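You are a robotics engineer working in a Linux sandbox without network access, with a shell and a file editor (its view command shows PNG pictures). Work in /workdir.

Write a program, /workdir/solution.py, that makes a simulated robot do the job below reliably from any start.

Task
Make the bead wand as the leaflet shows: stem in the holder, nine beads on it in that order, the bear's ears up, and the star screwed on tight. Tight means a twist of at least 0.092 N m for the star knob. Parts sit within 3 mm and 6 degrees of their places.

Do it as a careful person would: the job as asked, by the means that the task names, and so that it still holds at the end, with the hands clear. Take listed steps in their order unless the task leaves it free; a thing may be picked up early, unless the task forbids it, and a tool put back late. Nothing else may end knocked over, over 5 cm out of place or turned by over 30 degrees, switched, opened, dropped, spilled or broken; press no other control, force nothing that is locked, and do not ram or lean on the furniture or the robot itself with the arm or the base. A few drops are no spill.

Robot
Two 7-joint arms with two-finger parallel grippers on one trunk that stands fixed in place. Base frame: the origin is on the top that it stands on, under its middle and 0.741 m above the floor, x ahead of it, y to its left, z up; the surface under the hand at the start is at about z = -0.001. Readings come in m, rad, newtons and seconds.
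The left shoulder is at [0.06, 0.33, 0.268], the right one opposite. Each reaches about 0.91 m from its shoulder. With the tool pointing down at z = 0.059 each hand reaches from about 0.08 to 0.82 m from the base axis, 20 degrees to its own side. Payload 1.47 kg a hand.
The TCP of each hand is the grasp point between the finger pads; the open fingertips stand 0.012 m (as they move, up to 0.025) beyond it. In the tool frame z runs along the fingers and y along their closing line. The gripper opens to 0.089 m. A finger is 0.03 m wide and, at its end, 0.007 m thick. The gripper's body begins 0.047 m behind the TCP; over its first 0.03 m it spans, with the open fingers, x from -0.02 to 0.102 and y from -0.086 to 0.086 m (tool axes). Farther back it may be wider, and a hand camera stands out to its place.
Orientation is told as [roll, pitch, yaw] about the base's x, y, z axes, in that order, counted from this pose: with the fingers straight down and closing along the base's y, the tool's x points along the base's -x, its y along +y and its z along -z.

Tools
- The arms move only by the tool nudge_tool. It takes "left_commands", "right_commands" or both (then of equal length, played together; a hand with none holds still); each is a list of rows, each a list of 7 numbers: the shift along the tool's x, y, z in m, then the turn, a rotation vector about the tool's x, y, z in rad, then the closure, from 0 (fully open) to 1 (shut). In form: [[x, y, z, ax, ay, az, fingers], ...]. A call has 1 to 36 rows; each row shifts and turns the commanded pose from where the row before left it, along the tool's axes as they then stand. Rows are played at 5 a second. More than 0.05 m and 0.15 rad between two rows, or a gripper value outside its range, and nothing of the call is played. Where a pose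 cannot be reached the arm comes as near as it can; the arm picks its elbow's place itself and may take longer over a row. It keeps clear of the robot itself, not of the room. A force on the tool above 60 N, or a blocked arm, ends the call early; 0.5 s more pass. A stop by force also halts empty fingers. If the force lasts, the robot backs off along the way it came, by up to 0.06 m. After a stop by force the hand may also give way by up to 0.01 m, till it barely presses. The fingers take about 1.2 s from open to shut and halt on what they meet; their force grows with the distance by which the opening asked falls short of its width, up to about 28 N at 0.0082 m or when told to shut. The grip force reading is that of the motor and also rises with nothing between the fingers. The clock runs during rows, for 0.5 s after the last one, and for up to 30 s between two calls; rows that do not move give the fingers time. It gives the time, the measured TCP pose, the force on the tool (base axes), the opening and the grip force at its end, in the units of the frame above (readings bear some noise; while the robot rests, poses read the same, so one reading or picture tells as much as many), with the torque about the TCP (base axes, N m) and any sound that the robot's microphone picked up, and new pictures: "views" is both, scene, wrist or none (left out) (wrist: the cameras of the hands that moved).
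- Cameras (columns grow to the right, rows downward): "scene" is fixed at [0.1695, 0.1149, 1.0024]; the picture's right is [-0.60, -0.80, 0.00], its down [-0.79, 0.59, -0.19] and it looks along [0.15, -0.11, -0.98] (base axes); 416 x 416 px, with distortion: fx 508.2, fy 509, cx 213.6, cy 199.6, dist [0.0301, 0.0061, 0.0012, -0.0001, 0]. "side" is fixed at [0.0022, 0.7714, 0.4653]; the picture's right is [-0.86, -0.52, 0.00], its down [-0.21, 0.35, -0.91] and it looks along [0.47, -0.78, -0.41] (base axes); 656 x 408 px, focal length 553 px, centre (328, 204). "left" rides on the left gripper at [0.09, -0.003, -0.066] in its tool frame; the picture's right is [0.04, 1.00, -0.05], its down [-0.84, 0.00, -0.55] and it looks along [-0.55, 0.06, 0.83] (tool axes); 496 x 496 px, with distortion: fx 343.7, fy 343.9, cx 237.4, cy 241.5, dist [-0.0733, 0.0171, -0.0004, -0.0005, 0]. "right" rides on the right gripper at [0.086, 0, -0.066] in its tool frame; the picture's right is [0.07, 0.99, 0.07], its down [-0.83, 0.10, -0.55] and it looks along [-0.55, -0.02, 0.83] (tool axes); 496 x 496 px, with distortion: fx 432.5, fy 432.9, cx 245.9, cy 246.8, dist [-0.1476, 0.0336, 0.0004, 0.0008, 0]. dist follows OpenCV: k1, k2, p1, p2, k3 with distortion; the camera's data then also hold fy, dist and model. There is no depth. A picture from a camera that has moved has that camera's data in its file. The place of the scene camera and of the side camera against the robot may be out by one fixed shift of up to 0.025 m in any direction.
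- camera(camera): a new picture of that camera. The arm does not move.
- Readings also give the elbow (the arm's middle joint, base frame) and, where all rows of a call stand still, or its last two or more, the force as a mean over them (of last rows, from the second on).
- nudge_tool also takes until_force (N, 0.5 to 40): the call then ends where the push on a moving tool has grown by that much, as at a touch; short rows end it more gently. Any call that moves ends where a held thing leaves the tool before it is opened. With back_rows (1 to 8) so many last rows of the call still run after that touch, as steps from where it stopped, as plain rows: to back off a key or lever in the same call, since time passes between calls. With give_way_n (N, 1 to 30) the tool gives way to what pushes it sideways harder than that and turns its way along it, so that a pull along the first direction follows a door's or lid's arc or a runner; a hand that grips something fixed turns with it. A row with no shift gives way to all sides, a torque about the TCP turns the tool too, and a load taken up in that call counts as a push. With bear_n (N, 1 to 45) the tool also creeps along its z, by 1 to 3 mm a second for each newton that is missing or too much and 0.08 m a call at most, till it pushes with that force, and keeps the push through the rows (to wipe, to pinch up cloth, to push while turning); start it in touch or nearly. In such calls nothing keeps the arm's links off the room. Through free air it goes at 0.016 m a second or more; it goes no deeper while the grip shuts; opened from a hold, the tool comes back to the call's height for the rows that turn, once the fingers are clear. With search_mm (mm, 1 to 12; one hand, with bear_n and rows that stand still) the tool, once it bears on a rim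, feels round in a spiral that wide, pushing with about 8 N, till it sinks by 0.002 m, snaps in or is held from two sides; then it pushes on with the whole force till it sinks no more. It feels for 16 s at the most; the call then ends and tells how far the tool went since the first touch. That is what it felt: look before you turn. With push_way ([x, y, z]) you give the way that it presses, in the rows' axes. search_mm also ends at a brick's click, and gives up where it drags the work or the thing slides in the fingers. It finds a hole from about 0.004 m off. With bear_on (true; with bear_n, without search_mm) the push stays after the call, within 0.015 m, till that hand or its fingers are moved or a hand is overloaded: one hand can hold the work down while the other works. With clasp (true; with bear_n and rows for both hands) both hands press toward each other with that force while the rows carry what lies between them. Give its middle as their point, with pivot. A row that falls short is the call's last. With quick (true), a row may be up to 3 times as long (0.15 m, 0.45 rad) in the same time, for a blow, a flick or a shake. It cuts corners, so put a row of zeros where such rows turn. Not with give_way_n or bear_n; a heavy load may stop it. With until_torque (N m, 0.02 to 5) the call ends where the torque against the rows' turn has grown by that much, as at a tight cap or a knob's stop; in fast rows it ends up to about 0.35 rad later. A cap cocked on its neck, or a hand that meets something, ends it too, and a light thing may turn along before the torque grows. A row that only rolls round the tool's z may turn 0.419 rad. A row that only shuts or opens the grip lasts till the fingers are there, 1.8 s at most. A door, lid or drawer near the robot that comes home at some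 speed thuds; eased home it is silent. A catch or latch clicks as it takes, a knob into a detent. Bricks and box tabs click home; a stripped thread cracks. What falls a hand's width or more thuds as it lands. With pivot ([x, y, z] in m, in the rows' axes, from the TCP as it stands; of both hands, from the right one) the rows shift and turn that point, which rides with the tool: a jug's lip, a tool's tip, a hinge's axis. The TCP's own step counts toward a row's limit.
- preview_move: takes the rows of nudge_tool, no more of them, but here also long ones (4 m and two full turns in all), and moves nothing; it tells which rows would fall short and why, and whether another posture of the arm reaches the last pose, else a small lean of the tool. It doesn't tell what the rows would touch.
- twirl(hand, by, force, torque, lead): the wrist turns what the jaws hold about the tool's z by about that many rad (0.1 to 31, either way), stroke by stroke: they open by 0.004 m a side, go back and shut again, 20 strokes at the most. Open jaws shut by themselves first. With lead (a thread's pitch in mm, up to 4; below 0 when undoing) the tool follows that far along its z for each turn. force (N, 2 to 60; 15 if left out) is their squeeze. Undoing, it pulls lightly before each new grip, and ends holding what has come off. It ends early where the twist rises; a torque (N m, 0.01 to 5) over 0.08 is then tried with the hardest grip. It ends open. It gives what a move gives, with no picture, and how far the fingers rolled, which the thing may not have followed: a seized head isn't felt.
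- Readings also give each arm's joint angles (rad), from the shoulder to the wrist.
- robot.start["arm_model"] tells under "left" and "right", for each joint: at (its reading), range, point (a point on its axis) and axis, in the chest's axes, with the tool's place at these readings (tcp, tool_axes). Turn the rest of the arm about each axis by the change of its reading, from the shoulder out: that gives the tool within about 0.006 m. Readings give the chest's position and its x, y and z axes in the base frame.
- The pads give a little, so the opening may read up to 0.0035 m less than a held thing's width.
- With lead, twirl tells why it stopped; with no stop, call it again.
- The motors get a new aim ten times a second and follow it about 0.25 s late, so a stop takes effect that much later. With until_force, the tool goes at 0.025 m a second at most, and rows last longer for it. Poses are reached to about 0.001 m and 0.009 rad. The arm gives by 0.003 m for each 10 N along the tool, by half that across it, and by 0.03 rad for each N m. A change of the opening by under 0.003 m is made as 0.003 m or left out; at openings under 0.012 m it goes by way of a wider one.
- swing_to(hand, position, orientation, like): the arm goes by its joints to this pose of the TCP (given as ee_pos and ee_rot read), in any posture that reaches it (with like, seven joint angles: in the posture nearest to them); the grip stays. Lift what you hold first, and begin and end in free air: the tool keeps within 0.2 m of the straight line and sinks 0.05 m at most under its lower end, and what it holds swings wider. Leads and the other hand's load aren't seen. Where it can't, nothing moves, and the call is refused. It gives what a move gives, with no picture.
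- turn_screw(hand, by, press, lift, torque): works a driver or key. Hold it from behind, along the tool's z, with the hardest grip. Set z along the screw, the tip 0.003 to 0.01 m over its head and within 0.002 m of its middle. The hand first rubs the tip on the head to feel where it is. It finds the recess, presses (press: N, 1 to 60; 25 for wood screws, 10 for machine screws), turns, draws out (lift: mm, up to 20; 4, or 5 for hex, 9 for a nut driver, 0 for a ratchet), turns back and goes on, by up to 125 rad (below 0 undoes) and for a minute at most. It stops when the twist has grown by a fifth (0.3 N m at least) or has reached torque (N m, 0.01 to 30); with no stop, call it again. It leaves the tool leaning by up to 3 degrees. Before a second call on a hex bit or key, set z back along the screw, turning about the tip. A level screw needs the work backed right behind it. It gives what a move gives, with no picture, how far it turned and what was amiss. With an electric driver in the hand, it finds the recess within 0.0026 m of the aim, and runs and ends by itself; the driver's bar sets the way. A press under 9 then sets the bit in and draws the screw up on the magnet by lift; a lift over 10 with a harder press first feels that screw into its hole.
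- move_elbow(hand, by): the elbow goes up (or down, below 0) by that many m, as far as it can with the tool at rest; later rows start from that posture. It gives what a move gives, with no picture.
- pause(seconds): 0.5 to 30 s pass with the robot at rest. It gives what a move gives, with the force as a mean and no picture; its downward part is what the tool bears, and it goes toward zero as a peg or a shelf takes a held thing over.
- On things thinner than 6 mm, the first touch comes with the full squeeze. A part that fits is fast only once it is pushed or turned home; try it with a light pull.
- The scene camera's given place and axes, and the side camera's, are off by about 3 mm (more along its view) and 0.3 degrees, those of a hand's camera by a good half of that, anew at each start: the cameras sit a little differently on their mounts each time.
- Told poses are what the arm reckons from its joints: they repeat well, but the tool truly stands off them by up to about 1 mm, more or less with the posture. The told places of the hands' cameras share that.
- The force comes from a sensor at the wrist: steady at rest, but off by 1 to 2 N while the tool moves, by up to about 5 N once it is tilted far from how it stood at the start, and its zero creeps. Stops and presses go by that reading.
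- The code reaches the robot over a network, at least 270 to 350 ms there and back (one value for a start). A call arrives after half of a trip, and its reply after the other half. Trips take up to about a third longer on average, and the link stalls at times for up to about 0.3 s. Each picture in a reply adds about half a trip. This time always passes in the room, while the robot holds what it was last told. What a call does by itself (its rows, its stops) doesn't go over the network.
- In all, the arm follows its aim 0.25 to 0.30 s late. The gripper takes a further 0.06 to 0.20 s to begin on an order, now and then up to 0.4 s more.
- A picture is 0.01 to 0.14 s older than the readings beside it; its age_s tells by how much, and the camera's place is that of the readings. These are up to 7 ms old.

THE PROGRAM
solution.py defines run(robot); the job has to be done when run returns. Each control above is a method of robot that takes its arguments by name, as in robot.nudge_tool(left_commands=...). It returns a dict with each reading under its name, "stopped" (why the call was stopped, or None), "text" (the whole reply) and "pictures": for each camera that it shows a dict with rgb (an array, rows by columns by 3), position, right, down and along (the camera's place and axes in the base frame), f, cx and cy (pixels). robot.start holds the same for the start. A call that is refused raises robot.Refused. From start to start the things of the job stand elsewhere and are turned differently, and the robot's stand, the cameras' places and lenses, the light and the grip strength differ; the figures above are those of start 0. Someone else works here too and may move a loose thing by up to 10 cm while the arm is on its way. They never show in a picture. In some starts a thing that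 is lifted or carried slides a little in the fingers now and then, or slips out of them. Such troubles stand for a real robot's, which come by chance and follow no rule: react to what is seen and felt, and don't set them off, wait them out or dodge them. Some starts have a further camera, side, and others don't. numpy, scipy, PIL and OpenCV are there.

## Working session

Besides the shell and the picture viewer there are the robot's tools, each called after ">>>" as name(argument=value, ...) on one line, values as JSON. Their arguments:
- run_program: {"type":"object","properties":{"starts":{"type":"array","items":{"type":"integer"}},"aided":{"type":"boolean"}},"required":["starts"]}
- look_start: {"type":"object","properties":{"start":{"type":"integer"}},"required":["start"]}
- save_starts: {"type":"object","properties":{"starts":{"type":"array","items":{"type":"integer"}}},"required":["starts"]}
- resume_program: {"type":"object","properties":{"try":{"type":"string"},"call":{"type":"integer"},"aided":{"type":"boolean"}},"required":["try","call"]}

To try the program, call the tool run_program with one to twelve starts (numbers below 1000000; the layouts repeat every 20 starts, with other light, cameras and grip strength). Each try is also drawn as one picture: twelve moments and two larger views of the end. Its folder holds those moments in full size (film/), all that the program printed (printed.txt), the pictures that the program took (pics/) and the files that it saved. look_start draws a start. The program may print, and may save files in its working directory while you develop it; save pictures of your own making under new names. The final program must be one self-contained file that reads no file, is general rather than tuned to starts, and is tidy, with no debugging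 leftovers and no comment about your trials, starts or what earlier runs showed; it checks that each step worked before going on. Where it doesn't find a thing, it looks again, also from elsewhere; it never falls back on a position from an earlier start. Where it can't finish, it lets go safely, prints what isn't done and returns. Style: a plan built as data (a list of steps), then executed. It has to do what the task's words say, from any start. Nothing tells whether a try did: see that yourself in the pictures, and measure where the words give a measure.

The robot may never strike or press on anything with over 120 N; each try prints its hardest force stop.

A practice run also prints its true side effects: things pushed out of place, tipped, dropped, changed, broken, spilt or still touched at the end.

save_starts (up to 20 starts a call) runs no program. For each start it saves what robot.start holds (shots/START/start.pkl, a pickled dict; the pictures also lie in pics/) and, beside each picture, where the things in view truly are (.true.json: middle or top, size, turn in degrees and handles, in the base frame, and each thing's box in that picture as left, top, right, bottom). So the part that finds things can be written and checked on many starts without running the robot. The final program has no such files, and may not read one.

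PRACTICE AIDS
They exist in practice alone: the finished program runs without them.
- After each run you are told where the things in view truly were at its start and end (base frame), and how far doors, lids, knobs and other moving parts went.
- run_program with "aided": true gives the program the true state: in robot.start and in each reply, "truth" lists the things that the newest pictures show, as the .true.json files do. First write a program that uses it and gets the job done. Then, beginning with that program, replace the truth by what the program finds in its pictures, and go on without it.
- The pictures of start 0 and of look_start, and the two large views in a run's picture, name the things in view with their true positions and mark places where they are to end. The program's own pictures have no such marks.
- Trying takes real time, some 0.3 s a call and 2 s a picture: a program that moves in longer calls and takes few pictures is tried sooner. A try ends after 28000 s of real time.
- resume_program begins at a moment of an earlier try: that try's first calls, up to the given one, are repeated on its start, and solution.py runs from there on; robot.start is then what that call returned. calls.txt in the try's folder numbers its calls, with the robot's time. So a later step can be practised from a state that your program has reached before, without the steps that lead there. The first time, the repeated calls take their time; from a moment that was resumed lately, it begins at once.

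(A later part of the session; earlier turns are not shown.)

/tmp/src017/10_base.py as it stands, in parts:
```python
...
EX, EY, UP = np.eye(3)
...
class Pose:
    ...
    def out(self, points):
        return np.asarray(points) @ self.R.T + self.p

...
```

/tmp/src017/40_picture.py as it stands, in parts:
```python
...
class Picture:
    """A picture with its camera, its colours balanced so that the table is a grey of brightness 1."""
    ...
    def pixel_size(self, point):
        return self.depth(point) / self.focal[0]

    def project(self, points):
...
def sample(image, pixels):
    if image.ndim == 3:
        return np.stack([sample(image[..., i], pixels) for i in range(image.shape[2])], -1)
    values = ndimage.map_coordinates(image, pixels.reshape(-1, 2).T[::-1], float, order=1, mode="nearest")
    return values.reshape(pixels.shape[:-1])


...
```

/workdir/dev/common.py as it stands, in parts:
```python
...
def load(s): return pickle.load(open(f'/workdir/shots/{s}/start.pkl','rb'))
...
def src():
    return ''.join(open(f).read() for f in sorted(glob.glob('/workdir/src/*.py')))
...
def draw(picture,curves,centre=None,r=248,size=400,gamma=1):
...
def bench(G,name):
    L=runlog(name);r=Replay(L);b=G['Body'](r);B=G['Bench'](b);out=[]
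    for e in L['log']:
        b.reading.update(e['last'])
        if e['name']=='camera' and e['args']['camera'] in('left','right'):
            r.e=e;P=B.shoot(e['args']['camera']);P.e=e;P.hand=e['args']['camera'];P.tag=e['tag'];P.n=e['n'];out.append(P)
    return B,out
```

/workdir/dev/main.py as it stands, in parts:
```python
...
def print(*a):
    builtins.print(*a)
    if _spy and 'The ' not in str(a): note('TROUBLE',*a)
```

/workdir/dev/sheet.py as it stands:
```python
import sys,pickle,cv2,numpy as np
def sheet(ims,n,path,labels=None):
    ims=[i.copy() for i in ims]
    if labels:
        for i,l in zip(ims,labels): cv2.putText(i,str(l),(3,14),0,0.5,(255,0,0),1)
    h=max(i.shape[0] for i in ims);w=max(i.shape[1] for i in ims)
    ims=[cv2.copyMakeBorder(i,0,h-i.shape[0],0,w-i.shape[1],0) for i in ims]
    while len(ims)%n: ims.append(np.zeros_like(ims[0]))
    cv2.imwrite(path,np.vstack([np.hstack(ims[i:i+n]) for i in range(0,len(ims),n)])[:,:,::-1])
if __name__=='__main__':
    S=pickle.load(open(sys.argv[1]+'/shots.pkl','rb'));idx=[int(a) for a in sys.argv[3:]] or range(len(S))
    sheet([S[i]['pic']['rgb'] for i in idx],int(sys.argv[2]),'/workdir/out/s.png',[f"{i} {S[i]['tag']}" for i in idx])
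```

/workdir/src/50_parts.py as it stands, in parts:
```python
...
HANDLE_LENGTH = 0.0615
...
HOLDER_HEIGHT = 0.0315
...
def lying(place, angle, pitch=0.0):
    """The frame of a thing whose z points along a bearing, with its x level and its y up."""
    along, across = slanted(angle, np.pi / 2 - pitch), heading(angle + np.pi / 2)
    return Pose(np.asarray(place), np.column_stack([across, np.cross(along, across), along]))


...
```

```bash
cd /workdir && cat src/70_job.py
```

```text
# ------------------------------------------------------------------------------------------------
# The work
# ------------------------------------------------------------------------------------------------

BEAD_LEAN = 0.8          # the camera looks down the bead's hole, and the rod has most room
LEANS = (1.1, 1.0, 0.9, 0.8, 0.7, 0.6, 0.5, 0.35, 0.2, 0.0, -0.2, -0.44, -0.58)
ELBOW_ROOM = 0.012       # by how much the fingers open wider than what they take
DETOUR = 20.0            # cost of a grasp after which the thing has to be put down again
STAR_GRIP = 0.009        # how far below the standing star's middle the fingers end
STAR_WIDTH = 1.9 * STAR_RADIUS
STAR_CROSSWISE = (0.31 * STAR_RADIUS, STAR_WIDTH)  # grips on the lying star: where along its axis, and how wide
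STAR_LENGTHWISE = ((STAR_RADIUS - STAR_CENTRE) / 2, STAR_RADIUS + STAR_CENTRE)
TIGHT_TWIST = 0.092      # N m
AIMED_TWIST = 0.14
BINDING_TWIST = 0.065
SOCKET_PLAY = 0.24       # how far the hand winds up and the stem turns in its socket under that twist
WAND = ("holder", "stack", "rod", "star")


def pinch(centre, axes, floor, width):
    """The pose with these axes in which the pads hold a point, with the fingers' lowest corner at `floor`."""
    rise, depth = axes[2, 0] + 1e-9, centre[2] - floor
    x = -np.sign(rise) * max(0.0, FINGER_HALF_WIDTH - (depth + 0.0015) / (2 * abs(rise)))
    corner_x, corner_z = -np.sign(rise) * (FINGER_HALF_WIDTH - FINGER_CORNER), fingertip(width) - FINGER_CORNER
    z = corner_z - (FINGER_CORNER - depth - rise * (corner_x - x)) / axes[2, 2]
    return pose_with((x, 0, z), centre, axes)


def upright_lean(axis):
    """The lean of the tool at which a direction, given in the tool's axes, points up."""
    return np.arctan2(axis[0], -axis[2])


def lean_to_put_down(shape, lean, axis):
    """The lean at which a thing taken at `lean` is put down aside: the bear as upright as the table allows."""
    leans = [other for other in LEANS if other >= -0.2] if shape is BEAR and lean > 0.3 else [lean]
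    return min(leans, key=lambda other: abs(wrap(other - upright_lean(axis))))


@dataclass
class Held:
    """A thing in a hand: its frame in the tool's axes, its width there, and the way it was taken by."""
    hand: str
    thing: Thing
    hold: Pose
    width: float
    way: Way


class Job:
    """The steps of the job. Each leaves the hands in free air, whether it works or not."""

    def __init__(self, robot):
        self.body = Body(robot)
        self.bench = Bench(self.body)
        self.room = self.body.room
        self.order = []
        self.held = None
        self.table_felt = False

    def read_leaflet(self):
        self.order = self.bench.read_leaflet()

    def clear_hands(self):
        for hand in HANDS:
            self.body.park(hand)

    # Handling of any part

    def feel(self, hand, goal, force=3.0, step=0.0015):
        """Moves gently toward a pose, and tells how far above it the hand ended."""
        self.body.glide(hand, goal, step, until_force=force)
        return self.body.pose(hand).p[2] - goal.p[2]

    def close_on(self, way, thing, width, balls):
        """Shuts the fingers on a thing of about this width, whose bulk is given by balls in its own axes."""
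        body, hand = self.body, way.hand
        body.grip(hand, 0)
        if abs(body.opening(hand) - width) > 0.004:
            body.grip(hand, way.opening)
            raise Trouble(f"the fingers didn't close on the {thing.kind} part")
        hold = body.pose(hand).inverse() @ thing.frame
        self.held = Held(hand, thing, Pose(hold.p * (1, 0, 1), hold.R), body.opening(hand), way)
        body.load[hand] = np.column_stack([hold.out(balls[:, :3]), balls[:, 3]])

    def check_grip(self):
        if self.body.opening(self.held.hand) < self.held.width - 0.004:
            raise Trouble(f"the {self.held.thing.kind} part has slipped out of the fingers")

    def release(self):
        held, self.held = self.held, None
        self.body.load[held.hand] = np.zeros((0, 4))
        self.body.grip(held.hand, held.way.opening)

    def still_holds(self):
        """Whether a part is in the fingers; fingers that have lost theirs are opened."""
        if self.held:
            self.body.grip(self.held.hand, 0)
            if self.body.opening(self.held.hand) < 0.003:
                self.release()
        return self.held is not None

    def set_down(self, way):
        """Lowers the held thing from the way's first pose till it rests, and lets go of it."""
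        free, down = way.poses[0], way.poses[-1]
        try:
            self.body.move(way.hand, down.shifted(UP * 0.025))
            self.feel(way.hand, down.shifted(-UP * 0.003), 2.0, 0.0012)
            self.release()
            self.body.move(way.hand, down.shifted(UP * 0.025))
        finally:
            self.body.glide(way.hand, free)

    def let_go(self):
        """Puts what is still in the fingers back where it came from, or else on whatever is below."""
        held, body = self.held, self.body
        if not self.still_holds():
            return
        with contextlib.suppress(Trouble):
            way = body.begin([Way(held.hand, held.way.poses, held.width)], "put it back", REST)
            if self.still_holds():
                self.set_down(way)
                if held.thing.kind != "stem":
                    self.bench.add(held.thing)
        if self.still_holds():
            here = body.aim[held.hand]
            self.feel(held.hand, here.shifted(UP * (self.room.table - here.p[2])), 2.0, 0.002)
            self.release()
            body.glide(held.hand, here)

    def pinches(self, thing):
        """The poses in which the pads would hold a bead or the star as it lies, each with its width between them."""
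        shape, scale, floor = thing.shape, self.bench.scale, self.room.table + 0.0012
        centre, width, leans = thing.place, 2 * shape.half_width * scale, LEANS
        if abs(thing.axis[2]) > 0.95:
            yaws = bearing(thing.frame.R[:, 0]) + bearings({CUBE: 4, STAR: 2}.get(shape, 24))
            grips = [(yaw, centre, width) for yaw in yaws]
            if shape is STAR:
                floor, leans = centre[2] - STAR_GRIP * scale, [0.0]
        elif shape is STAR:
            grips = [(bearing(thing.axis) + yaw, thing.frame.out(UP * at * scale), span * scale)
                     for yaw, (at, span) in zip(bearings(4), [STAR_CROSSWISE, STAR_LENGTHWISE] * 2)]
        else:
            points = thing.frame.out(np.vstack(shape.parts) * scale)
            grips = [(yaw, centre, np.ptp(points @ heading(yaw + np.pi / 2)))
                     for yaw in bearing(thing.axis) + bearings(12 if shape in (ROUND, BEAR) else 4)]
        for (yaw, centre, width), lean in itertools.product(grips, leans):
            yield pinch(centre, attitude(yaw, lean), floor, width), width

    def grasps(self, thing):
        """The ways to take a bead or the star; each notes the effort that it leaves to be made."""
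        ways = []
        for grasp, width in self.pinches(thing):
            axis = thing.axis @ grasp.R
            later, lean = upright_lean(axis), upright_lean(grasp.R[2])
            if thing.shape is STAR:
                effort, direct = 0.0, -0.75 < later < 1.15
            else:
                later = wrap(later - BEAD_LEAN, 2 * np.pi if thing.shape is BEAR else np.pi)
                effort, direct = 8 * abs(later), -0.65 < later < 0.47
            if abs(axis[1]) > 0.15 or not direct:
                tilt = abs(wrap(lean_to_put_down(thing.shape, lean, axis) - upright_lean(axis))) + 2 * abs(axis[1])
                effort = DETOUR + abs(lean - 0.3) + 5 * tilt * (thing.shape is BEAR)
            back = np.cross(grasp.R[:, 1], UP)
            for hand, (rank, ahead) in itertools.product(HANDS, enumerate((0.02 * (lean > 0.4), 0.06 * np.sin(lean)))):
                poses = [grasp.shifted(UP * 0.045 + back * ahead), grasp.shifted(UP * 0.025), grasp]
                ways.append(Way(hand, poses, width + ELBOW_ROOM, effort + 2 * rank, effort))
        return ways

    def take(self, thing):
        body, bench, kind = self.body, self.bench, thing.kind
        way = body.begin(self.grasps(thing), f"the {kind} part", [thing])
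        seen = bench.confirm(bench.shoot(way.hand), thing)
        grasp = seen.frame @ thing.frame.inverse() @ way.poses[-1]
        try:
            body.move(way.hand, grasp.shifted(UP * 0.025))
            if not self.table_felt:
                seen = self.feel_table(way.hand, grasp, seen)
            elif self.feel(way.hand, grasp, 3.0, 0.002) > 0.003:
                raise Trouble(f"the fingers met something beside the {kind} part")
            self.close_on(way, seen, way.opening - ELBOW_ROOM, np.array([[0, 0, 0, seen.shape.reach * bench.scale]]))
            del self.room.small[thing]
        finally:
            body.glide(way.hand, grasp.shifted(UP * 0.025))
            body.glide(way.hand, way.poses[0])
        self.check_grip()
        return self.held

    def feel_table(self, hand, grasp, thing):
        """Lets the fingertips touch the table beside a thing, and corrects the height of both."""
        higher = self.feel(hand, grasp.shifted(-UP * 0.006), 2.5, 0.0012) - 0.006 + 0.0012
        if higher > 0.004:
            raise Trouble(f"the fingers met something beside the {thing.kind} part")
        self.table_felt = True
        self.room.table += higher
        return thing.at(thing.frame.shifted(UP * higher))

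    def free_places(self, near):
        grid = itertools.product(np.arange(-0.24, 0.2, 0.02), np.arange(-0.4, 0.41, 0.02), [0])
        places = self.bench.frame.out(list(grid))
        places[:, 2] = self.room.table
        room = self.room
        small = np.min([thing.distance(places) for thing in room.things()], 0)
        tall = np.min([thing.distance(places) for thing in [*room.things(room.small), self.bench.whole_wand]], 0)
        merit = np.minimum(small, 0.08) + np.minimum(tall, 0.16) - 0.1 * norm(places - near)
        merit[(small < 0.04) | (places[:, 0] < 0.15)] = -np.inf
        for _ in range(5):
            if np.isfinite(merit.max()):
                best = places[merit.argmax()]
                yield best
                merit[norm(places - best) < 0.07] = -np.inf

    def best_grasps(self, thing, effort=np.inf):
        """The costs of the ways to take a thing with less than this effort left, once the whole wand stands."""
        self.room.small["whole wand"] = self.bench.whole_wand
        ways = self.body.weigh([way for way in self.grasps(thing) if way.note < effort], [thing])
        del self.room.small["whole wand"]
        return [way.cost - way.note for way in ways]

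    def turn_over(self, held):
        """Puts the held thing down at a free place: upright if the hand can turn it so, else as it lay."""
        shape, scale = held.thing.shape, self.bench.scale
        lean = lean_to_put_down(shape, upright_lean(held.way.poses[0].R[2]), held.hold.R[:, 2])
        if shape is STAR and held.way.note < DETOUR:
            lean = upright_lean(held.hold.R[:, 2])
        ways = []
        for (rank, place), yaw in itertools.product(enumerate(self.free_places(held.thing.place)), bearings(12)):
            axes = attitude(yaw, lean) @ held.hold.R
            frame = Pose(place - UP * scale * (np.vstack(shape.parts) @ axes[2]).min(), axes)
            down = frame @ held.hold.inverse()
            ways.append(Way(held.hand, [down.shifted(UP * 0.05), down], held.width, 0.5 * rank, held.thing.at(frame)))
        less = max(DETOUR, held.way.note - 2)
        way = self.body.begin(ways, "a free place", [], lambda way: len(self.best_grasps(way.note, less)) > 1)
        self.set_down(way)
        self.bench.add(way.note)

    def make_room(self):
        """Moves aside the parts that lie so near the holder that the wand would bar the way to them."""
        bench = self.bench
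        for rough in bench.things:
            if rough.kind in (*self.order, "star") and norm(rough.place - bench.frame.p) < 0.11:
                thing = bench.find(rough.kind, rough.place)
                if min(self.best_grasps(thing), default=np.inf) > 15:
                    self.turn_over(self.take(thing))

    def take_ready(self, kind):
        """Takes a part so that it can go on the rod, putting it down in between where one grasp won't do."""
        for _ in range(4):
            held = self.take(self.bench.find(kind))
            if held.thing.upright if kind == "star" else held.way.note < DETOUR:
                return held
            self.turn_over(held)
        raise Trouble(f"the {kind} part can't be turned upright")

    # The stem

    def take_stem(self):
        body, bench, scale = self.body, self.bench, self.bench.scale
        thing = bench.find_stem()
        at = thing.frame.out(UP * 0.043 * scale)
        at[2] = max(at[2] - 0.005, self.room.table + FINGER_CORNER + 0.001)
        corner = (FINGER_HALF_WIDTH - FINGER_CORNER, 0, fingertip(0.014) - FINGER_CORNER)
        ways = []
        for hand, lean in itertools.product(HANDS, (-0.44, -0.36, -0.28)):
            grasp = pose_with(corner, at, attitude(bearing(-thing.axis), lean))
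            ways.append(Way(hand, [grasp.shifted(UP * 0.05), grasp], 0.03, 10 * (lean + 0.44),
                            grasp.inverse() @ thing.frame))
        way = body.begin(ways, "the stem", REST, lambda way: body.weigh(self.ways_to_holder(way.hand, way.note), WAND))
        seen, found = fit_stem([bench.shoot(way.hand)], thing.frame, thing.hue, scale)
        if found < 0.55 or norm(seen.p - thing.place) > 0.008:
            raise Trouble("the stem is no longer where it was")
        seen = seen.shifted(thing.axis * (thing.axis @ (thing.place - seen.p)))
        grasp = seen @ thing.frame.inverse() @ way.poses[-1]
        try:
            body.move(way.hand, grasp.shifted(UP * 0.025))
            if self.feel(way.hand, grasp, 3.0, 0.002) > 0.004:
                raise Trouble("the fingers met something beside the stem")
            self.close_on(way, thing.at(seen), 1.9 * HANDLE_RADIUS * scale,
                          chain(0 * UP, UP * STEM_LENGTH * scale, 0.006, 20))
            bench.stem = None
        finally:
            body.glide(way.hand, grasp.shifted(UP * 0.07))
        return self.held

    def measure_held_stem(self):
        held, scale = self.held, self.bench.scale
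        self.check_grip()
        along = unit(held.hold.R[:, 2] * (1, 0, 1))
        by_flats = self.body.opening(held.hand) < 1.83 * HANDLE_RADIUS * scale
        axes = np.column_stack([EY, np.cross(along, EY), along])
        held.hold = Pose(held.hold.p, axes @ turn(UP * by_flats * np.pi / 6))
        hold, found = fit_held_stem(self.bench.shoot(held.hand), held.hold, held.thing.hue, scale)
        if found < 0.5:
            raise Trouble("the stem sits badly in the fingers")
        held.hold = hold

    def ways_to_holder(self, hand, hold):
        """One way for each of the six turns in which the stem fits the socket."""
        ways = []
        for angle in bearings(6):
            mouth = self.bench.socket @ Pose(np.zeros(3), turn(UP * angle))
            pose = mouth @ hold.inverse()
            poses = [pose.shifted(UP * 0.03), pose.shifted(-UP * 0.014), pose.shifted(-0.06 * pose.R[:, 2])]
            ways.append(Way(hand, poses, 2 * HANDLE_RADIUS * self.bench.scale, note=mouth))
        return ways

    def seat_stem(self):
        body, held = self.body, self.take_stem()
        self.measure_held_stem()
        way = body.begin(self.ways_to_holder(held.hand, held.hold), "the holder", WAND)
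        try:
            self.insert_stem(way.note)
        except Trouble:
            body.glide(held.hand, way.poses[0])
            raise
        self.release()
        try:
            body.move(held.hand, body.aim[held.hand].shifted(UP * 0.012))
            body.grip(held.hand, 0)
            self.feel(held.hand, body.aim[held.hand].shifted(-UP * 0.014), 8.0, 0.001)
        finally:
            body.grip(held.hand, 0.04)
            body.glide(held.hand, way.poses[-1])

    def insert_stem(self, mouth):
        body, held = self.body, self.held
        for _ in range(3):
            self.measure_held_stem()
            pose = mouth @ held.hold.inverse()
            deep = pose.shifted(-UP * 0.014)
            body.move(held.hand, pose.shifted(UP * 0.01))
            if self.feel(held.hand, deep, 4.0) > 0.003 and self.feel(held.hand, deep, 7.0) > 0.003:
                self.check_grip()
                body.play(held.hand, [np.zeros(6)] * 2, bear_n=6, search_mm=4, push_way=(-pose.R[2]).tolist())
            off = body.pose(held.hand).p - deep.p
            if off[2] < 0.003 and norm(level(off)) < 0.007:
                return
            body.move(held.hand, body.aim[held.hand].shifted(UP * (0.04 - off[2])))
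        raise Trouble("the stem doesn't go into the holder")

    # The beads

    def measure_held(self, picture):
        held = self.held
        self.check_grip()
        fit = fit_held_star if held.thing.shape is STAR else fit_held_bead
        hold = fit(picture, held.thing, held.hold, self.bench.scale)
        if hold is None:
            raise Trouble(f"the {held.thing.kind} part has shifted in the fingers")
        held.hold = hold

    def on_tip(self, tip, yaw):
        """The tool's pose when the held thing stands upright on the rod's tip."""
        frame = Pose(tip + UP * self.held.thing.shape.foot * self.bench.scale, turn(UP * yaw))
        return frame @ self.held.hold.inverse()

    def bring_to_rod(self, depth, later_poses):
        """Puts the held thing's hole over the rod, at least this deep, and gives the pose where it entered."""
        body, bench, held = self.body, self.bench, self.held
        self.measure_held(bench.shoot(held.hand))
        ways = []
        for yaw in bearings(16):
            pose = self.on_tip(bench.tip, yaw)
            back = -unit(level(pose.R[:, 0]))
            poses = [pose.shifted(0.07 * back + 0.025 * UP), pose.shifted(0.03 * back + 0.015 * UP)]
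            ways.append(Way(held.hand, poses + later_poses(pose), held.width, note=yaw))
        way = body.begin(ways, "the rod", WAND)
        for offset in [np.zeros(3)] * 2 + list(0.002 * heading(bearings(4))):
            pictures = []
            for pose in way.poses[:2]:
                body.move(held.hand, pose)
                pictures.append(bench.shoot(held.hand))
            self.measure_held(pictures[-1])
            entry = self.on_tip(bench.measure_tip(pictures) + offset, way.note)
            body.move(held.hand, entry.shifted(UP * 0.01))
            if self.feel(held.hand, entry.shifted(-UP * (depth + 0.006)), 2.5) < 0.006:
                return entry
            body.move(held.hand, entry.shifted(UP * 0.02))
        raise Trouble(f"the {held.thing.kind} part doesn't go on the rod")

    def travel_on_rod(self):
        """How far the hand can lower the bead: to just above the stack, or till the tip nears the gripper."""
        held = self.held
        depths = np.arange(0, self.bench.tip[2] - self.bench.stack.top[2] - 0.003, 0.001)
        tip = held.hold.out(UP * (depths[:, None] - held.thing.shape.foot * self.bench.scale))
        balls = hand_balls(held.width)
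        free = (norm(tip[:, None] - balls[:, :3]) - balls[:, 3]).min(1) > 0.006
        return depths[np.cumprod(free).astype(bool)].max(initial=0.0)

    def thread_bead(self, number):
        held = self.take_ready(self.order[number])
        if held.thing.shape is not BEAR and abs(wrap(upright_lean(held.hold.R[:, 2]) - BEAD_LEAN)) > np.pi / 2:
            held.hold = held.hold @ UPSIDE_DOWN
        entry = self.bring_to_rod(0.007, lambda pose: [pose.shifted(-UP * self.travel_on_rod())])
        try:
            self.feel(held.hand, entry.shifted(-UP * self.travel_on_rod()), 4.0, 0.004)
            self.release()
        finally:
            self.body.glide(held.hand, entry.shifted(UP * 0.02))

    def bead_sits(self, number):
        return self.bench.bead_sits(self.order[number])

    def note_bead(self, number):
        self.bench.note_bead(self.order[number])

    # The star

    def stroke(self, pose):
        """The poses of a half turn of the star."""
        return [pose.turned(-UP * angle, self.bench.tip) for angle in np.linspace(0, np.pi, 5)]

    def roll(self, hand, angle, rows, **options):
        """Turns the tool about its own axis, clockwise from above; tells why it stopped early, if it did."""
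        return self.body.play(hand, [np.r_[0, 0, 0, UP * angle / rows]] * rows, **options)

    def twist(self, hand):
        return self.body.reading[hand + "_wrist_torque"][2]

    def start_star(self):
        """The star is stood on its hub first, so that the fingers can take it from above by its faces."""
        held = self.take_ready("star")
        self.bring_to_rod(0.002, self.stroke)
        self.roll(held.hand, np.pi, 20, bear_n=3, until_torque=BINDING_TWIST)
        self.release()
        self.body.glide(held.hand, self.body.aim[held.hand].shifted(UP * 0.05))

    @contextlib.contextmanager
    def hand_at_star(self):
        """Brings open fingers round the star on the rod, and takes them away again afterwards."""
        body, star, ways = self.body, self.bench.star_on_rod(), []
        if star is None:
            raise Trouble("the star isn't to be seen on the rod")
        for hand, yaw in itertools.product(HANDS, bearing(star.frame.R[:, 0]) + bearings(2)):
            grasp = pinch(star.place, attitude(yaw), star.place[2] - STAR_GRIP * self.bench.scale, STAR_THICKNESS)
            ways.append(Way(hand, [grasp.shifted(UP * 0.055), *self.stroke(grasp)],
                            STAR_WIDTH * self.bench.scale + 0.014))
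        way = body.begin(ways, "the star", WAND)
        try:
            body.move(way.hand, way.poses[1])
            yield way
        finally:
            body.grip(way.hand, way.opening)
            body.glide(way.hand, body.aim[way.hand].shifted(UP * 0.06))

    def grip_star(self, hand):
        self.body.grip(hand, 0)
        if abs(self.body.opening(hand) - STAR_THICKNESS * self.bench.scale) > 0.002:
            raise Trouble("the fingers didn't close on the star's faces")

    def run_star_down(self, way):
        """Turns the star, half a turn at a time, till it begins to bind."""
        body, hand = self.body, way.hand
        for _ in range(22):
            self.grip_star(hand)
            if self.roll(hand, np.pi, 16, bear_n=2, until_torque=BINDING_TWIST):
                return
            body.grip(hand, way.opening)
            self.roll(hand, -np.pi, 8)
            body.aim[hand] = body.pose(hand)
            body.move(hand, way.poses[1])
        raise Trouble("the star turns without binding")

    def pull_star_tight(self, hand):
        """Turns the star on in small steps, stopping before the stem jumps in its socket; gives the twist reached."""
        idle = []
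        for _ in range(4):
            self.roll(hand, 0, 1)
            idle.append(self.twist(hand))
        self.grip_star(hand)
        twists, most = [0.0, 0.0], 0.0
        for _ in range(55):
            self.roll(hand, 0.05, 1)
            twists.append(self.twist(hand) - np.mean(idle))
            most = max(most, np.mean(twists[-3:]))
            if most >= AIMED_TWIST or (most > TIGHT_TWIST and twists[-1] < 0.7 * most):
                break
        self.roll(hand, -SOCKET_PLAY, 5)
        return most

    def tighten_star(self):
        for _ in range(5):
            with self.hand_at_star() as way:
                self.run_star_down(way)
            with self.hand_at_star() as way:
                twist = self.pull_star_tight(way.hand)
            if twist > 1.2 * TIGHT_TWIST:
                return print(f"The star is tightened with {twist:.3f} N m.")
        raise Trouble(f"the star takes a twist of only {twist:.3f} N m")
```

```bash
cd /workdir/dev && cat t12.py hc.py ed.py common.py && cat hooks.py main.py
```

```text
from common import *
exec(src())
items=pickle.load(open('/tmp/holder.pkl','rb'))
def pics(a):
    r=[]
    for d,s,g,h in a['pics']: P=Picture(d,s,g);P.hidden=h;r.append(P)
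    return r
def corners(pictures, mouth, scale,p=1):
    steps = np.linspace(-0.01, 0.01, 81)
    spots = steps + 1j * steps[:, None]
    total=[]
    for picture in pictures:
        light = sample(picture.light, picture.project(mouth + scale * np.dstack([spots.real, spots.imag, 0 * spots.real])))
        down, across = np.gradient(ndimage.gaussian_filter(light, 1.2))
        slope = across + 1j * down
        out = np.abs((spots * np.exp(-1j * np.angle(slope))).real)
        on_side = (out > 0.0055) & (out < 0.008) & (out > 0.85 * np.abs(spots))
        total.append(np.sum(on_side * np.abs(slope)**p * np.exp(6j * np.angle(slope))))
    return [np.angle(-t) / 6 for t in (*total,sum(total))]
by={}
for a in items:
    v=a['old'];c=corners(pics(a),v[:3],v[4],1);c2=corners(pics(a),v[:3],v[4],2)
    by.setdefault(a['layout'],[]).append(np.degrees([v[3],c[2],c2[2],c[0]-c[1],c2[0]-c2[1]]))
for k in sorted(by): r=np.array(by[k]);print(k,r[:,0].round(1),r[:,1].round(1),r[:,2].round(1))
r=np.vstack(list(by.values()));print(r[:,3:].std(0),np.abs(r[:,3:]).max(0))
from common import *
import sys
exec(src())
items=[]
for d in sorted(sum([glob.glob('/workdir/runs/'+g) for g in sys.argv[1:]],[])):
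    name=d.split('/')[-1];L=runlog(name);F=[f for f in L['fits'] if f['by']=='fit_holder']
    L['log'],full=L['log'][:16],L['log'];import common;common.runlog=lambda n:L
    B,Ps=common.bench(globals(),name);keys=[k for k,_ in F[-1]['views']];Ps=[P for P in Ps if float(P.rgb[::7,::7].sum()) in keys]
    T=[t for e in full if e['tag'] in('bead_sits','bring_to_rod') for t in e['reply'].get('truth') or [] if 'stem' in t['name'] and t['tilt']<2]
    items.append(dict(run=name,layout=int(name.split('start')[1])%20,guess=F[-2]['guess'],old=F[-1]['values'],true=np.mean([t['centre'] for t in T],0) if T else None,
        pics=[(P.e['reply']['pictures'][P.hand],B.shifts[P.hand][1],np.median(B.greys[P.hand],0),P.hidden) for P in Ps]))
pickle.dump(items,open('/tmp/holder.pkl','wb'));print(len(items))
def sub(f,a,b,n=1):
    p='/workdir/src/'+f;s=open(p).read();assert s.count(a)>=1,(f,a);assert n==0 or s.count(a)==n,(f,a,s.count(a));open(p,'w').write(s.replace(a,b))
def cut(f,start,end,new):
    p='/workdir/src/'+f;s=open(p).read();i=s.index(start);j=s.index(end,i) if end else len(s);open(p,'w').write(s[:i]+new+s[j:])
import pickle, numpy as np, cv2, json, glob
np.set_printoptions(precision=4,suppress=True,linewidth=170)
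def load(s): return pickle.load(open(f'/workdir/shots/{s}/start.pkl','rb'))
def truth(s):
    T={}
    for f in glob.glob(f'/workdir/shots/{s}/pics/*.true.json'):
        for t in json.load(open(f))['things']:
            T[(t['name'],tuple(t['centre']))]=t
    return [t for k,t in sorted(T.items())]
from sheet import sheet
def src():
    return ''.join(open(f).read() for f in sorted(glob.glob('/workdir/src/*.py')))
def runlog(name):
    d=glob.glob(f'/workdir/runs/{name}')[0];return pickle.load(open(d+'/log.pkl','rb'))
def pics(L): return [(e,c,p) for e in L['log'] for c,p in e['reply'].get('pictures',{}).items()]
def draw(picture,curves,centre=None,r=248,size=400,gamma=1):
    if centre is None: centre=picture.size/2
    k=size/(2*r);M=np.array([[k,0,size/2-k*centre[0]],[0,k,size/2-k*centre[1]]])
    im=cv2.warpAffine((255*(picture.rgb/255)**gamma).astype(np.uint8),M,(size,size),flags=cv2.INTER_CUBIC)
    for c in curves:
        for p in np.reshape(c,(-1,2)):
            q=M@[*p,1]
            if np.abs(q).max()<5000: cv2.circle(im,(int(round(q[0])),int(round(q[1]))),0 if len(c)>8 else 2,(0,255,255),-1)
    return im
class Replay:
    """Stands in for the robot: gives logged pictures."""
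    def __init__(s,L): s.start=L['start'];s.L=L;s.e=None
    def camera(s,camera): return s.e['reply']
def bench(G,name):
    L=runlog(name);r=Replay(L);b=G['Body'](r);B=G['Bench'](b);out=[]
    for e in L['log']:
        b.reading.update(e['last'])
        if e['name']=='camera' and e['args']['camera'] in('left','right'):
            r.e=e;P=B.shoot(e['args']['camera']);P.e=e;P.hand=e['args']['camera'];P.tag=e['tag'];P.n=e['n'];out.append(P)
    return B,out

# ---- development hooks ----
import pickle, time
np.set_printoptions(precision=4,suppress=True,linewidth=170)
class Spy:
    def __init__(s,robot,verbose=True):
        s._r=robot;s.start=robot.start;s.Refused=robot.Refused;s.log=[];s.truth=list(robot.start.get('truth') or []);s.n=0;s.verbose=verbose;s.tag='';s.last={}
    def __getattr__(s,name):
        f=getattr(s._r,name)
        def g(**k):
            try: r=f(**k)
            except s.Refused as e:
                (name=='swing_to' or print('   !! refused',name,e));raise
            s.n+=1
            if r.get('truth'): s.truth=r['truth']
            s.last.update({a:b for a,b in r.items() if a not in('pictures','truth')})
            s.log.append(dict(n=s.n,name=name,args=k,reply=r,tag=s.tag,last=dict(s.last)))
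            extra=[l for l in r['text'].split('\n') if not l.startswith(('left_','right_','chest','time','taken','left joints allow','right joints allow','stops so far','hardest','head pan'))]
            if s.verbose and (extra or r['stopped']): print(f'   [{s.n}] {name}',' | '.join(extra)[:400])
            return r
        return g
    def save(s): pickle.dump(dict(start=s.start,log=s.log,fits=_fits),open('log.pkl','wb'))
_fits=[]
_fit_outlines=fit_outlines
def fit_outlines(views,place,guess,leeway,*a,**k):
    v,f=_fit_outlines(views,place,guess,leeway,*a,**k)
    import sys
    rec=dict(by=sys._getframe(1).f_code.co_name,values=v,guess=np.array(guess),found=f,views=[])
    for P,im,parts in views:
        rec['views'].append((float(P.rgb[::7,::7].sum()),[P.project(place(x).out(outline(P,place(x),parts)[0])) for x in (np.array(guess,float),v)]))
    _fits.append(rec);return v,f
_run=run;_carry=carry_out;_spy=None;_job=None;_notes=[]
def note(*a): _notes.append(f'[{_spy.n}] '+' '.join(str(x) for x in a))
def carry_out(job,step):
    global _job
    _job=job;_spy.tag=step.name;r=_carry(job,step);note('STEP',step.name,r,_spy.last.get('time'));return r
def trace(cls,name,fmt):
    f=getattr(cls,name)
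    def g(self,*a,**k):
        old=_spy.tag;_spy.tag=name
        try: r=f(self,*a,**k)
        finally: _spy.tag=old
        if fmt: note(name,fmt(self,a,r))
        return r
    setattr(cls,name,g)
def mm(v): return np.round(np.asarray(v)*1e3,1).tolist()
def true_near(p,word=''):
    T=[t for t in _spy.truth if word in t['name']]
    return min(T,key=lambda t:norm(t['centre']-p)) if T else None
def held_txt(J,a,r):
    h=J.held;F=J.body.pose(h.hand)@h.hold;c=F.out(UP*.1*J.bench.scale) if h.thing.kind=='stem' else F.p
    t=true_near(c,'stem' if h.thing.kind=='stem' else '')
    return f"{h.thing.kind} hold {mm(h.hold.p)} lean {np.degrees(upright_lean(h.hold.R[:,2])):.1f} found {_fits[-1]['found']:.2f} open {J.body.opening(h.hand)}"+(f" err {mm((c-t['centre'])@J.body.pose(h.hand).R)} tilt {np.degrees(np.arccos(np.clip(F.R[2,2],-1,1))):.0f} true {t['tilt']}" if t else '')
trace(Job,'measure_held',held_txt);trace(Job,'measure_held_stem',held_txt)
trace(Job,'take',lambda J,a,r:f"{a[0].kind} {r.hand} cost {r.way.cost:.1f} at {mm(r.thing.place)} axis {r.thing.axis.round(2)} hold {mm(r.hold.p)} w {r.width} table {J.room.table:.4f}")
trace(Job,'bring_to_rod',lambda J,a,r:mm(J.body.pose(J.held.hand).p-r.p));trace(Job,'pull_star_tight',lambda J,a,r:(r,[e['last'][a[0]+'_wrist_torque'][2] for e in _spy.log[-30:]]));trace(Bench,'star_on_rod',lambda B,a,r:r and (mm(r.place-B.tip),round(np.degrees(bearing(r.frame.R[:,0]))),[(t['centre'],t['yaw'],t['tilt']) for t in _spy.truth if 'star' in t['name'] or 'stem' in t['name']]));trace(Job,'turn_over',None);trace(Job,'insert_stem',None);trace(Job,'let_go',None)
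trace(Bench,'measure_tip',lambda B,a,r:f"{mm(r-B.tips[0])} n {len(B.tips)} last {mm(B.tips[-1]-B.tips[0])}")
trace(Bench,'find_holder',lambda B,a,r:f"{mm(B.socket.p)} scale {B.scale:.3f} table {B.room.table:.4f} found {_fits[-1]['found']:.2f}")
trace(Bench,'read_leaflet',lambda B,a,r:r);trace(Bench,'examine',lambda B,a,r:(a[0],r and (mm(r.place),r.axis.round(2).tolist())));trace(Bench,'bead_sits',lambda B,a,r:r)
trace(Bench,'stem_stands',lambda B,a,r:(r,mm(_fits[-1]['values']-_fits[-1]['guess']),round(_fits[-1]['found'],2)))
def run(robot):
    global _spy
    _spy=Spy(robot,verbose=False)
    try: _run(_spy)
    finally:
        for e in _spy.log:
            r=e['reply'];extra=[l for l in r['text'].split('\n') if not l.startswith(('left_','right_','chest','time','taken','left joints allow','right joints allow','stops so far','hardest','head pan'))]
            if extra: _notes.append(f"[{e['n']}]    ({e['tag']}) {e['name']} "+' | '.join(extra)[:220].replace('; the commanded pose now lies on the row\'s line, as far along as the tool got',''))
        _notes.sort(key=lambda l:int(l[1:l.index(']')]));open('notes.txt','w').write('\n'.join(_notes)+'\n');_spy.save()
import builtins
def print(*a):
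    builtins.print(*a)
    if _spy and 'The ' not in str(a): note('TROUBLE',*a)
```

```bash
cd /workdir/dev && ls ../runs | tr '\n' ' ' | cut -c1-2500; cat > t13.py <<'E'
from common import *
import sys,common
exec(src())
items=[]
for d in sorted(sum([glob.glob('/workdir/runs/'+g) for g in sys.argv[1:]],[])):
    name=d.split('/')[-1]
    try: L=pickle.load(open(d+'/log.pkl','rb'))
    except Exception: continue
    F=[f for f in L['fits'] if f['by']=='fit_stem' and len(f['views'])==2]
    H=[f for f in L['fits'] if f['by']=='fit_holder']
    if not F or not H: continue
    keys={k for f in F for k,_ in f['views']}
    cams=[e for e in L['log'] if e['name']=='camera']
    idx=[i for i,e in enumerate(cams) if float(np.asarray(list(e['reply']['pictures'].values())[0]['rgb'],np.float32)[::7,::7].sum()) in keys]
    L['log']=[e for i,e in enumerate(cams) if i<8 or i in idx or i+1 in idx];common.runlog=lambda n:L
    B,Ps=common.bench(globals(),name)
    K=[float(P.rgb[::7,::7].sum()) for P in Ps]
    for f in F:
        i=K.index(f['views'][0][0]);P3=Ps[i-1:i+2]
        T=[t for P in P3 for t in P.e['reply'].get('truth') or [] if 'stem' in t['name'] and 'rest' not in t['name']]
        items.append(dict(run=name,values=f['values'],found=f['found'],scale=H[-1]['values'][4],table=H[-1]['values'][2]-HOLDER_HEIGHT*H[-1]['values'][4],true=T[0] if T else None,
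          pics=[(P.e['reply']['pictures'][P.hand],B.shifts[P.hand][1],np.median(B.greys[P.hand],0),P.hidden) for P in P3]))
pickle.dump(items,open('/tmp/stem.pkl','wb'));print(len(items))
E
time python t13.py '01[5-9]*' '02[0-2]*'
```

```text
003_start0 004_start1 005_start10 005_start17 005_start18 005_start5 006_start0 007_start0 007_start1 007_start2 007_start6 008_start0 008_start6 009_start0 010_start0 010_start5 011_start0 011_start3 012_start3 013_start3 014_start0 014_start4 015_start4 016_start1 016_start10 016_start2 016_start5 016_start6 016_start7 016_start8 016_start9 017_start11 017_start12 017_start13 017_start14 017_start15 017_start16 017_start17 017_start18 017_start19 017_start8 018_start22 018_start27 018_start35 019_start22 019_start27 019_start38 020_start18 020_start38 021_start40 021_start41 021_start42 021_start43 021_start44 021_start45 021_start46 021_start47 021_start48 021_start49 021_start50 021_start51 022_start52 022_start53 022_start54 022_start55 022_start56 022_start57 022_start59 022_start62 022_start68 022_start78 023_start52 024_start52 025_start52 
55
real	0m22.856s
user	0m20.626s
sys	0m2.492s
```

```bash
cd /workdir/dev && cat > t14.py <<'E'
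from common import *
exec(src())
items=pickle.load(open('/tmp/stem.pkl','rb'))
def pics(a):
    r=[]
    for d,s,g,h in a['pics']: P=Picture(d,s,g);P.hidden=h;r.append(P)
    return r
ims=[]
for a in items:
    Ps=pics(a);v=a['values'];s=a['scale'];st=lying(v[:3],v[3]);rev=lying(st.out(UP*HANDLE_LENGTH*s),v[3]+np.pi)
    ok=a['true'] and (np.array(a['true']['centre'])-st.p)@st.R[:,2]>0
    def ev(P,f):
        px=P.project(f.out(s*np.array(list(itertools.product((-0.003,0,0.003),(0.001,0.004),(0.063,0.0645))))))
        return sample(P.saturation*(np.abs(P.hue-48)<13),px).mean()
    E=np.array([[ev(P,f) for P in Ps] for f in (st,rev)])
    if not ok: E=E[::-1]
    if E[0].min()<0.4 or E[1].max()>0.02 or not ok or v[2]-a['table']<0.012:
        print(a['run'],ok,round(a['found'],2),round(v[2]-a['table'],4),E.round(2).tolist())
        if len(ims)<18: ims+=[draw(P,[],P.project(st.out(UP*0.05)),0.07/P.pixel_size(st.p),200) for P in Ps]
cv2.imwrite('/workdir/out/s.png',np.vstack([np.hstack(ims[i:i+6]) for i in range(0,len(ims)//6*6,6)])[...,::-1])
E
python t14.py | head -50
```

```text
016_start10 True 1.0 0.0186 [[0.26, 0.48, 0.52], [0.0, 0.0, 0.0]]
016_start6 True 1.0 0.0174 [[0.4, 0.66, 0.58], [0.0, 0.0, 0.0]]
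016_start9 True 1.0 0.0175 [[0.11, 0.24, 0.22], [0.0, 0.0, 0.0]]
017_start12 True 1.0 0.0186 [[0.2, 0.46, 0.27], [0.0, 0.0, 0.0]]
017_start13 True 0.99 0.0175 [[0.61, 0.84, 0.5], [0.0, 0.0, 0.45]]
017_start14 True 0.99 0.019 [[0.36, 0.73, 0.46], [0.0, 0.0, 0.0]]
017_start15 True 0.99 0.019 [[0.26, 0.34, 0.37], [0.0, 0.0, 0.0]]
017_start19 True 0.99 0.0181 [[0.01, 0.18, 0.21], [0.0, 0.0, 0.0]]
019_start22 True 1.0 0.0062 [[0.24, 0.58, 0.51], [0.0, 0.0, 0.0]]
019_start27 True 0.8 0.0068 [[0.71, 0.63, 0.66], [0.0, 0.0, 0.0]]
019_start38 True 1.0 0.0191 [[0.04, 0.18, 0.17], [0.0, 0.0, 0.0]]
019_start38 True 0.98 0.007 [[0.1, 0.19, 0.13], [0.0, 0.0, 0.0]]
020_start38 True 0.98 0.0173 [[0.12, 0.16, 0.21], [0.0, 0.0, 0.0]]
021_start43 True 1.0 0.019 [[0.37, 0.31, 0.36], [0.0, 0.0, 0.0]]
021_start44 True 1.0 0.0196 [[0.34, 0.73, 0.48], [0.0, 0.0, 0.0]]
021_start48 True 1.0 0.019 [[0.12, 0.39, 0.32], [0.0, 0.0, 0.0]]
021_start48 True 0.99 0.019 [[0.22, 0.43, 0.43], [0.0, 0.0, 0.0]]
021_start49 True 1.0 0.0174 [[0.27, 0.31, 0.38], [0.0, 0.0, 0.0]]
022_start52 True 1.0 0.0188 [[0.4, 0.62, 0.43], [0.0, 0.0, 0.0]]
022_start54 True 0.92 0.0191 [[0.48, 0.65, 0.56], [0.0, 0.0, 0.02]]
022_start55 True 1.0 0.0189 [[0.16, 0.26, 0.36], [0.0, 0.0, 0.0]]
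022_start56 True 1.0 0.0178 [[0.4, 0.59, 0.55], [0.0, 0.0, 0.0]]
022_start57 False 0.96 0.0188 [[0.52, 0.6, 0.62], [0.0, 0.0, 0.0]]
022_start57 False 0.96 0.0188 [[0.53, 0.64, 0.64], [0.0, 0.0, 0.0]]
022_start57 False 0.95 0.0188 [[0.57, 0.63, 0.61], [0.0, 0.0, 0.0]]
022_start57 False 0.96 0.0188 [[0.47, 0.6, 0.62], [0.0, 0.0, 0.0]]
022_start57 False 0.99 0.0188 [[0.56, 0.59, 0.62], [0.0, 0.0, 0.0]]
022_start57 False 0.96 0.0188 [[0.56, 0.57, 0.59], [0.0, 0.0, 0.0]]
022_start68 True 1.0 0.0189 [[0.28, 0.59, 0.51], [0.0, 0.0, 0.0]]
```

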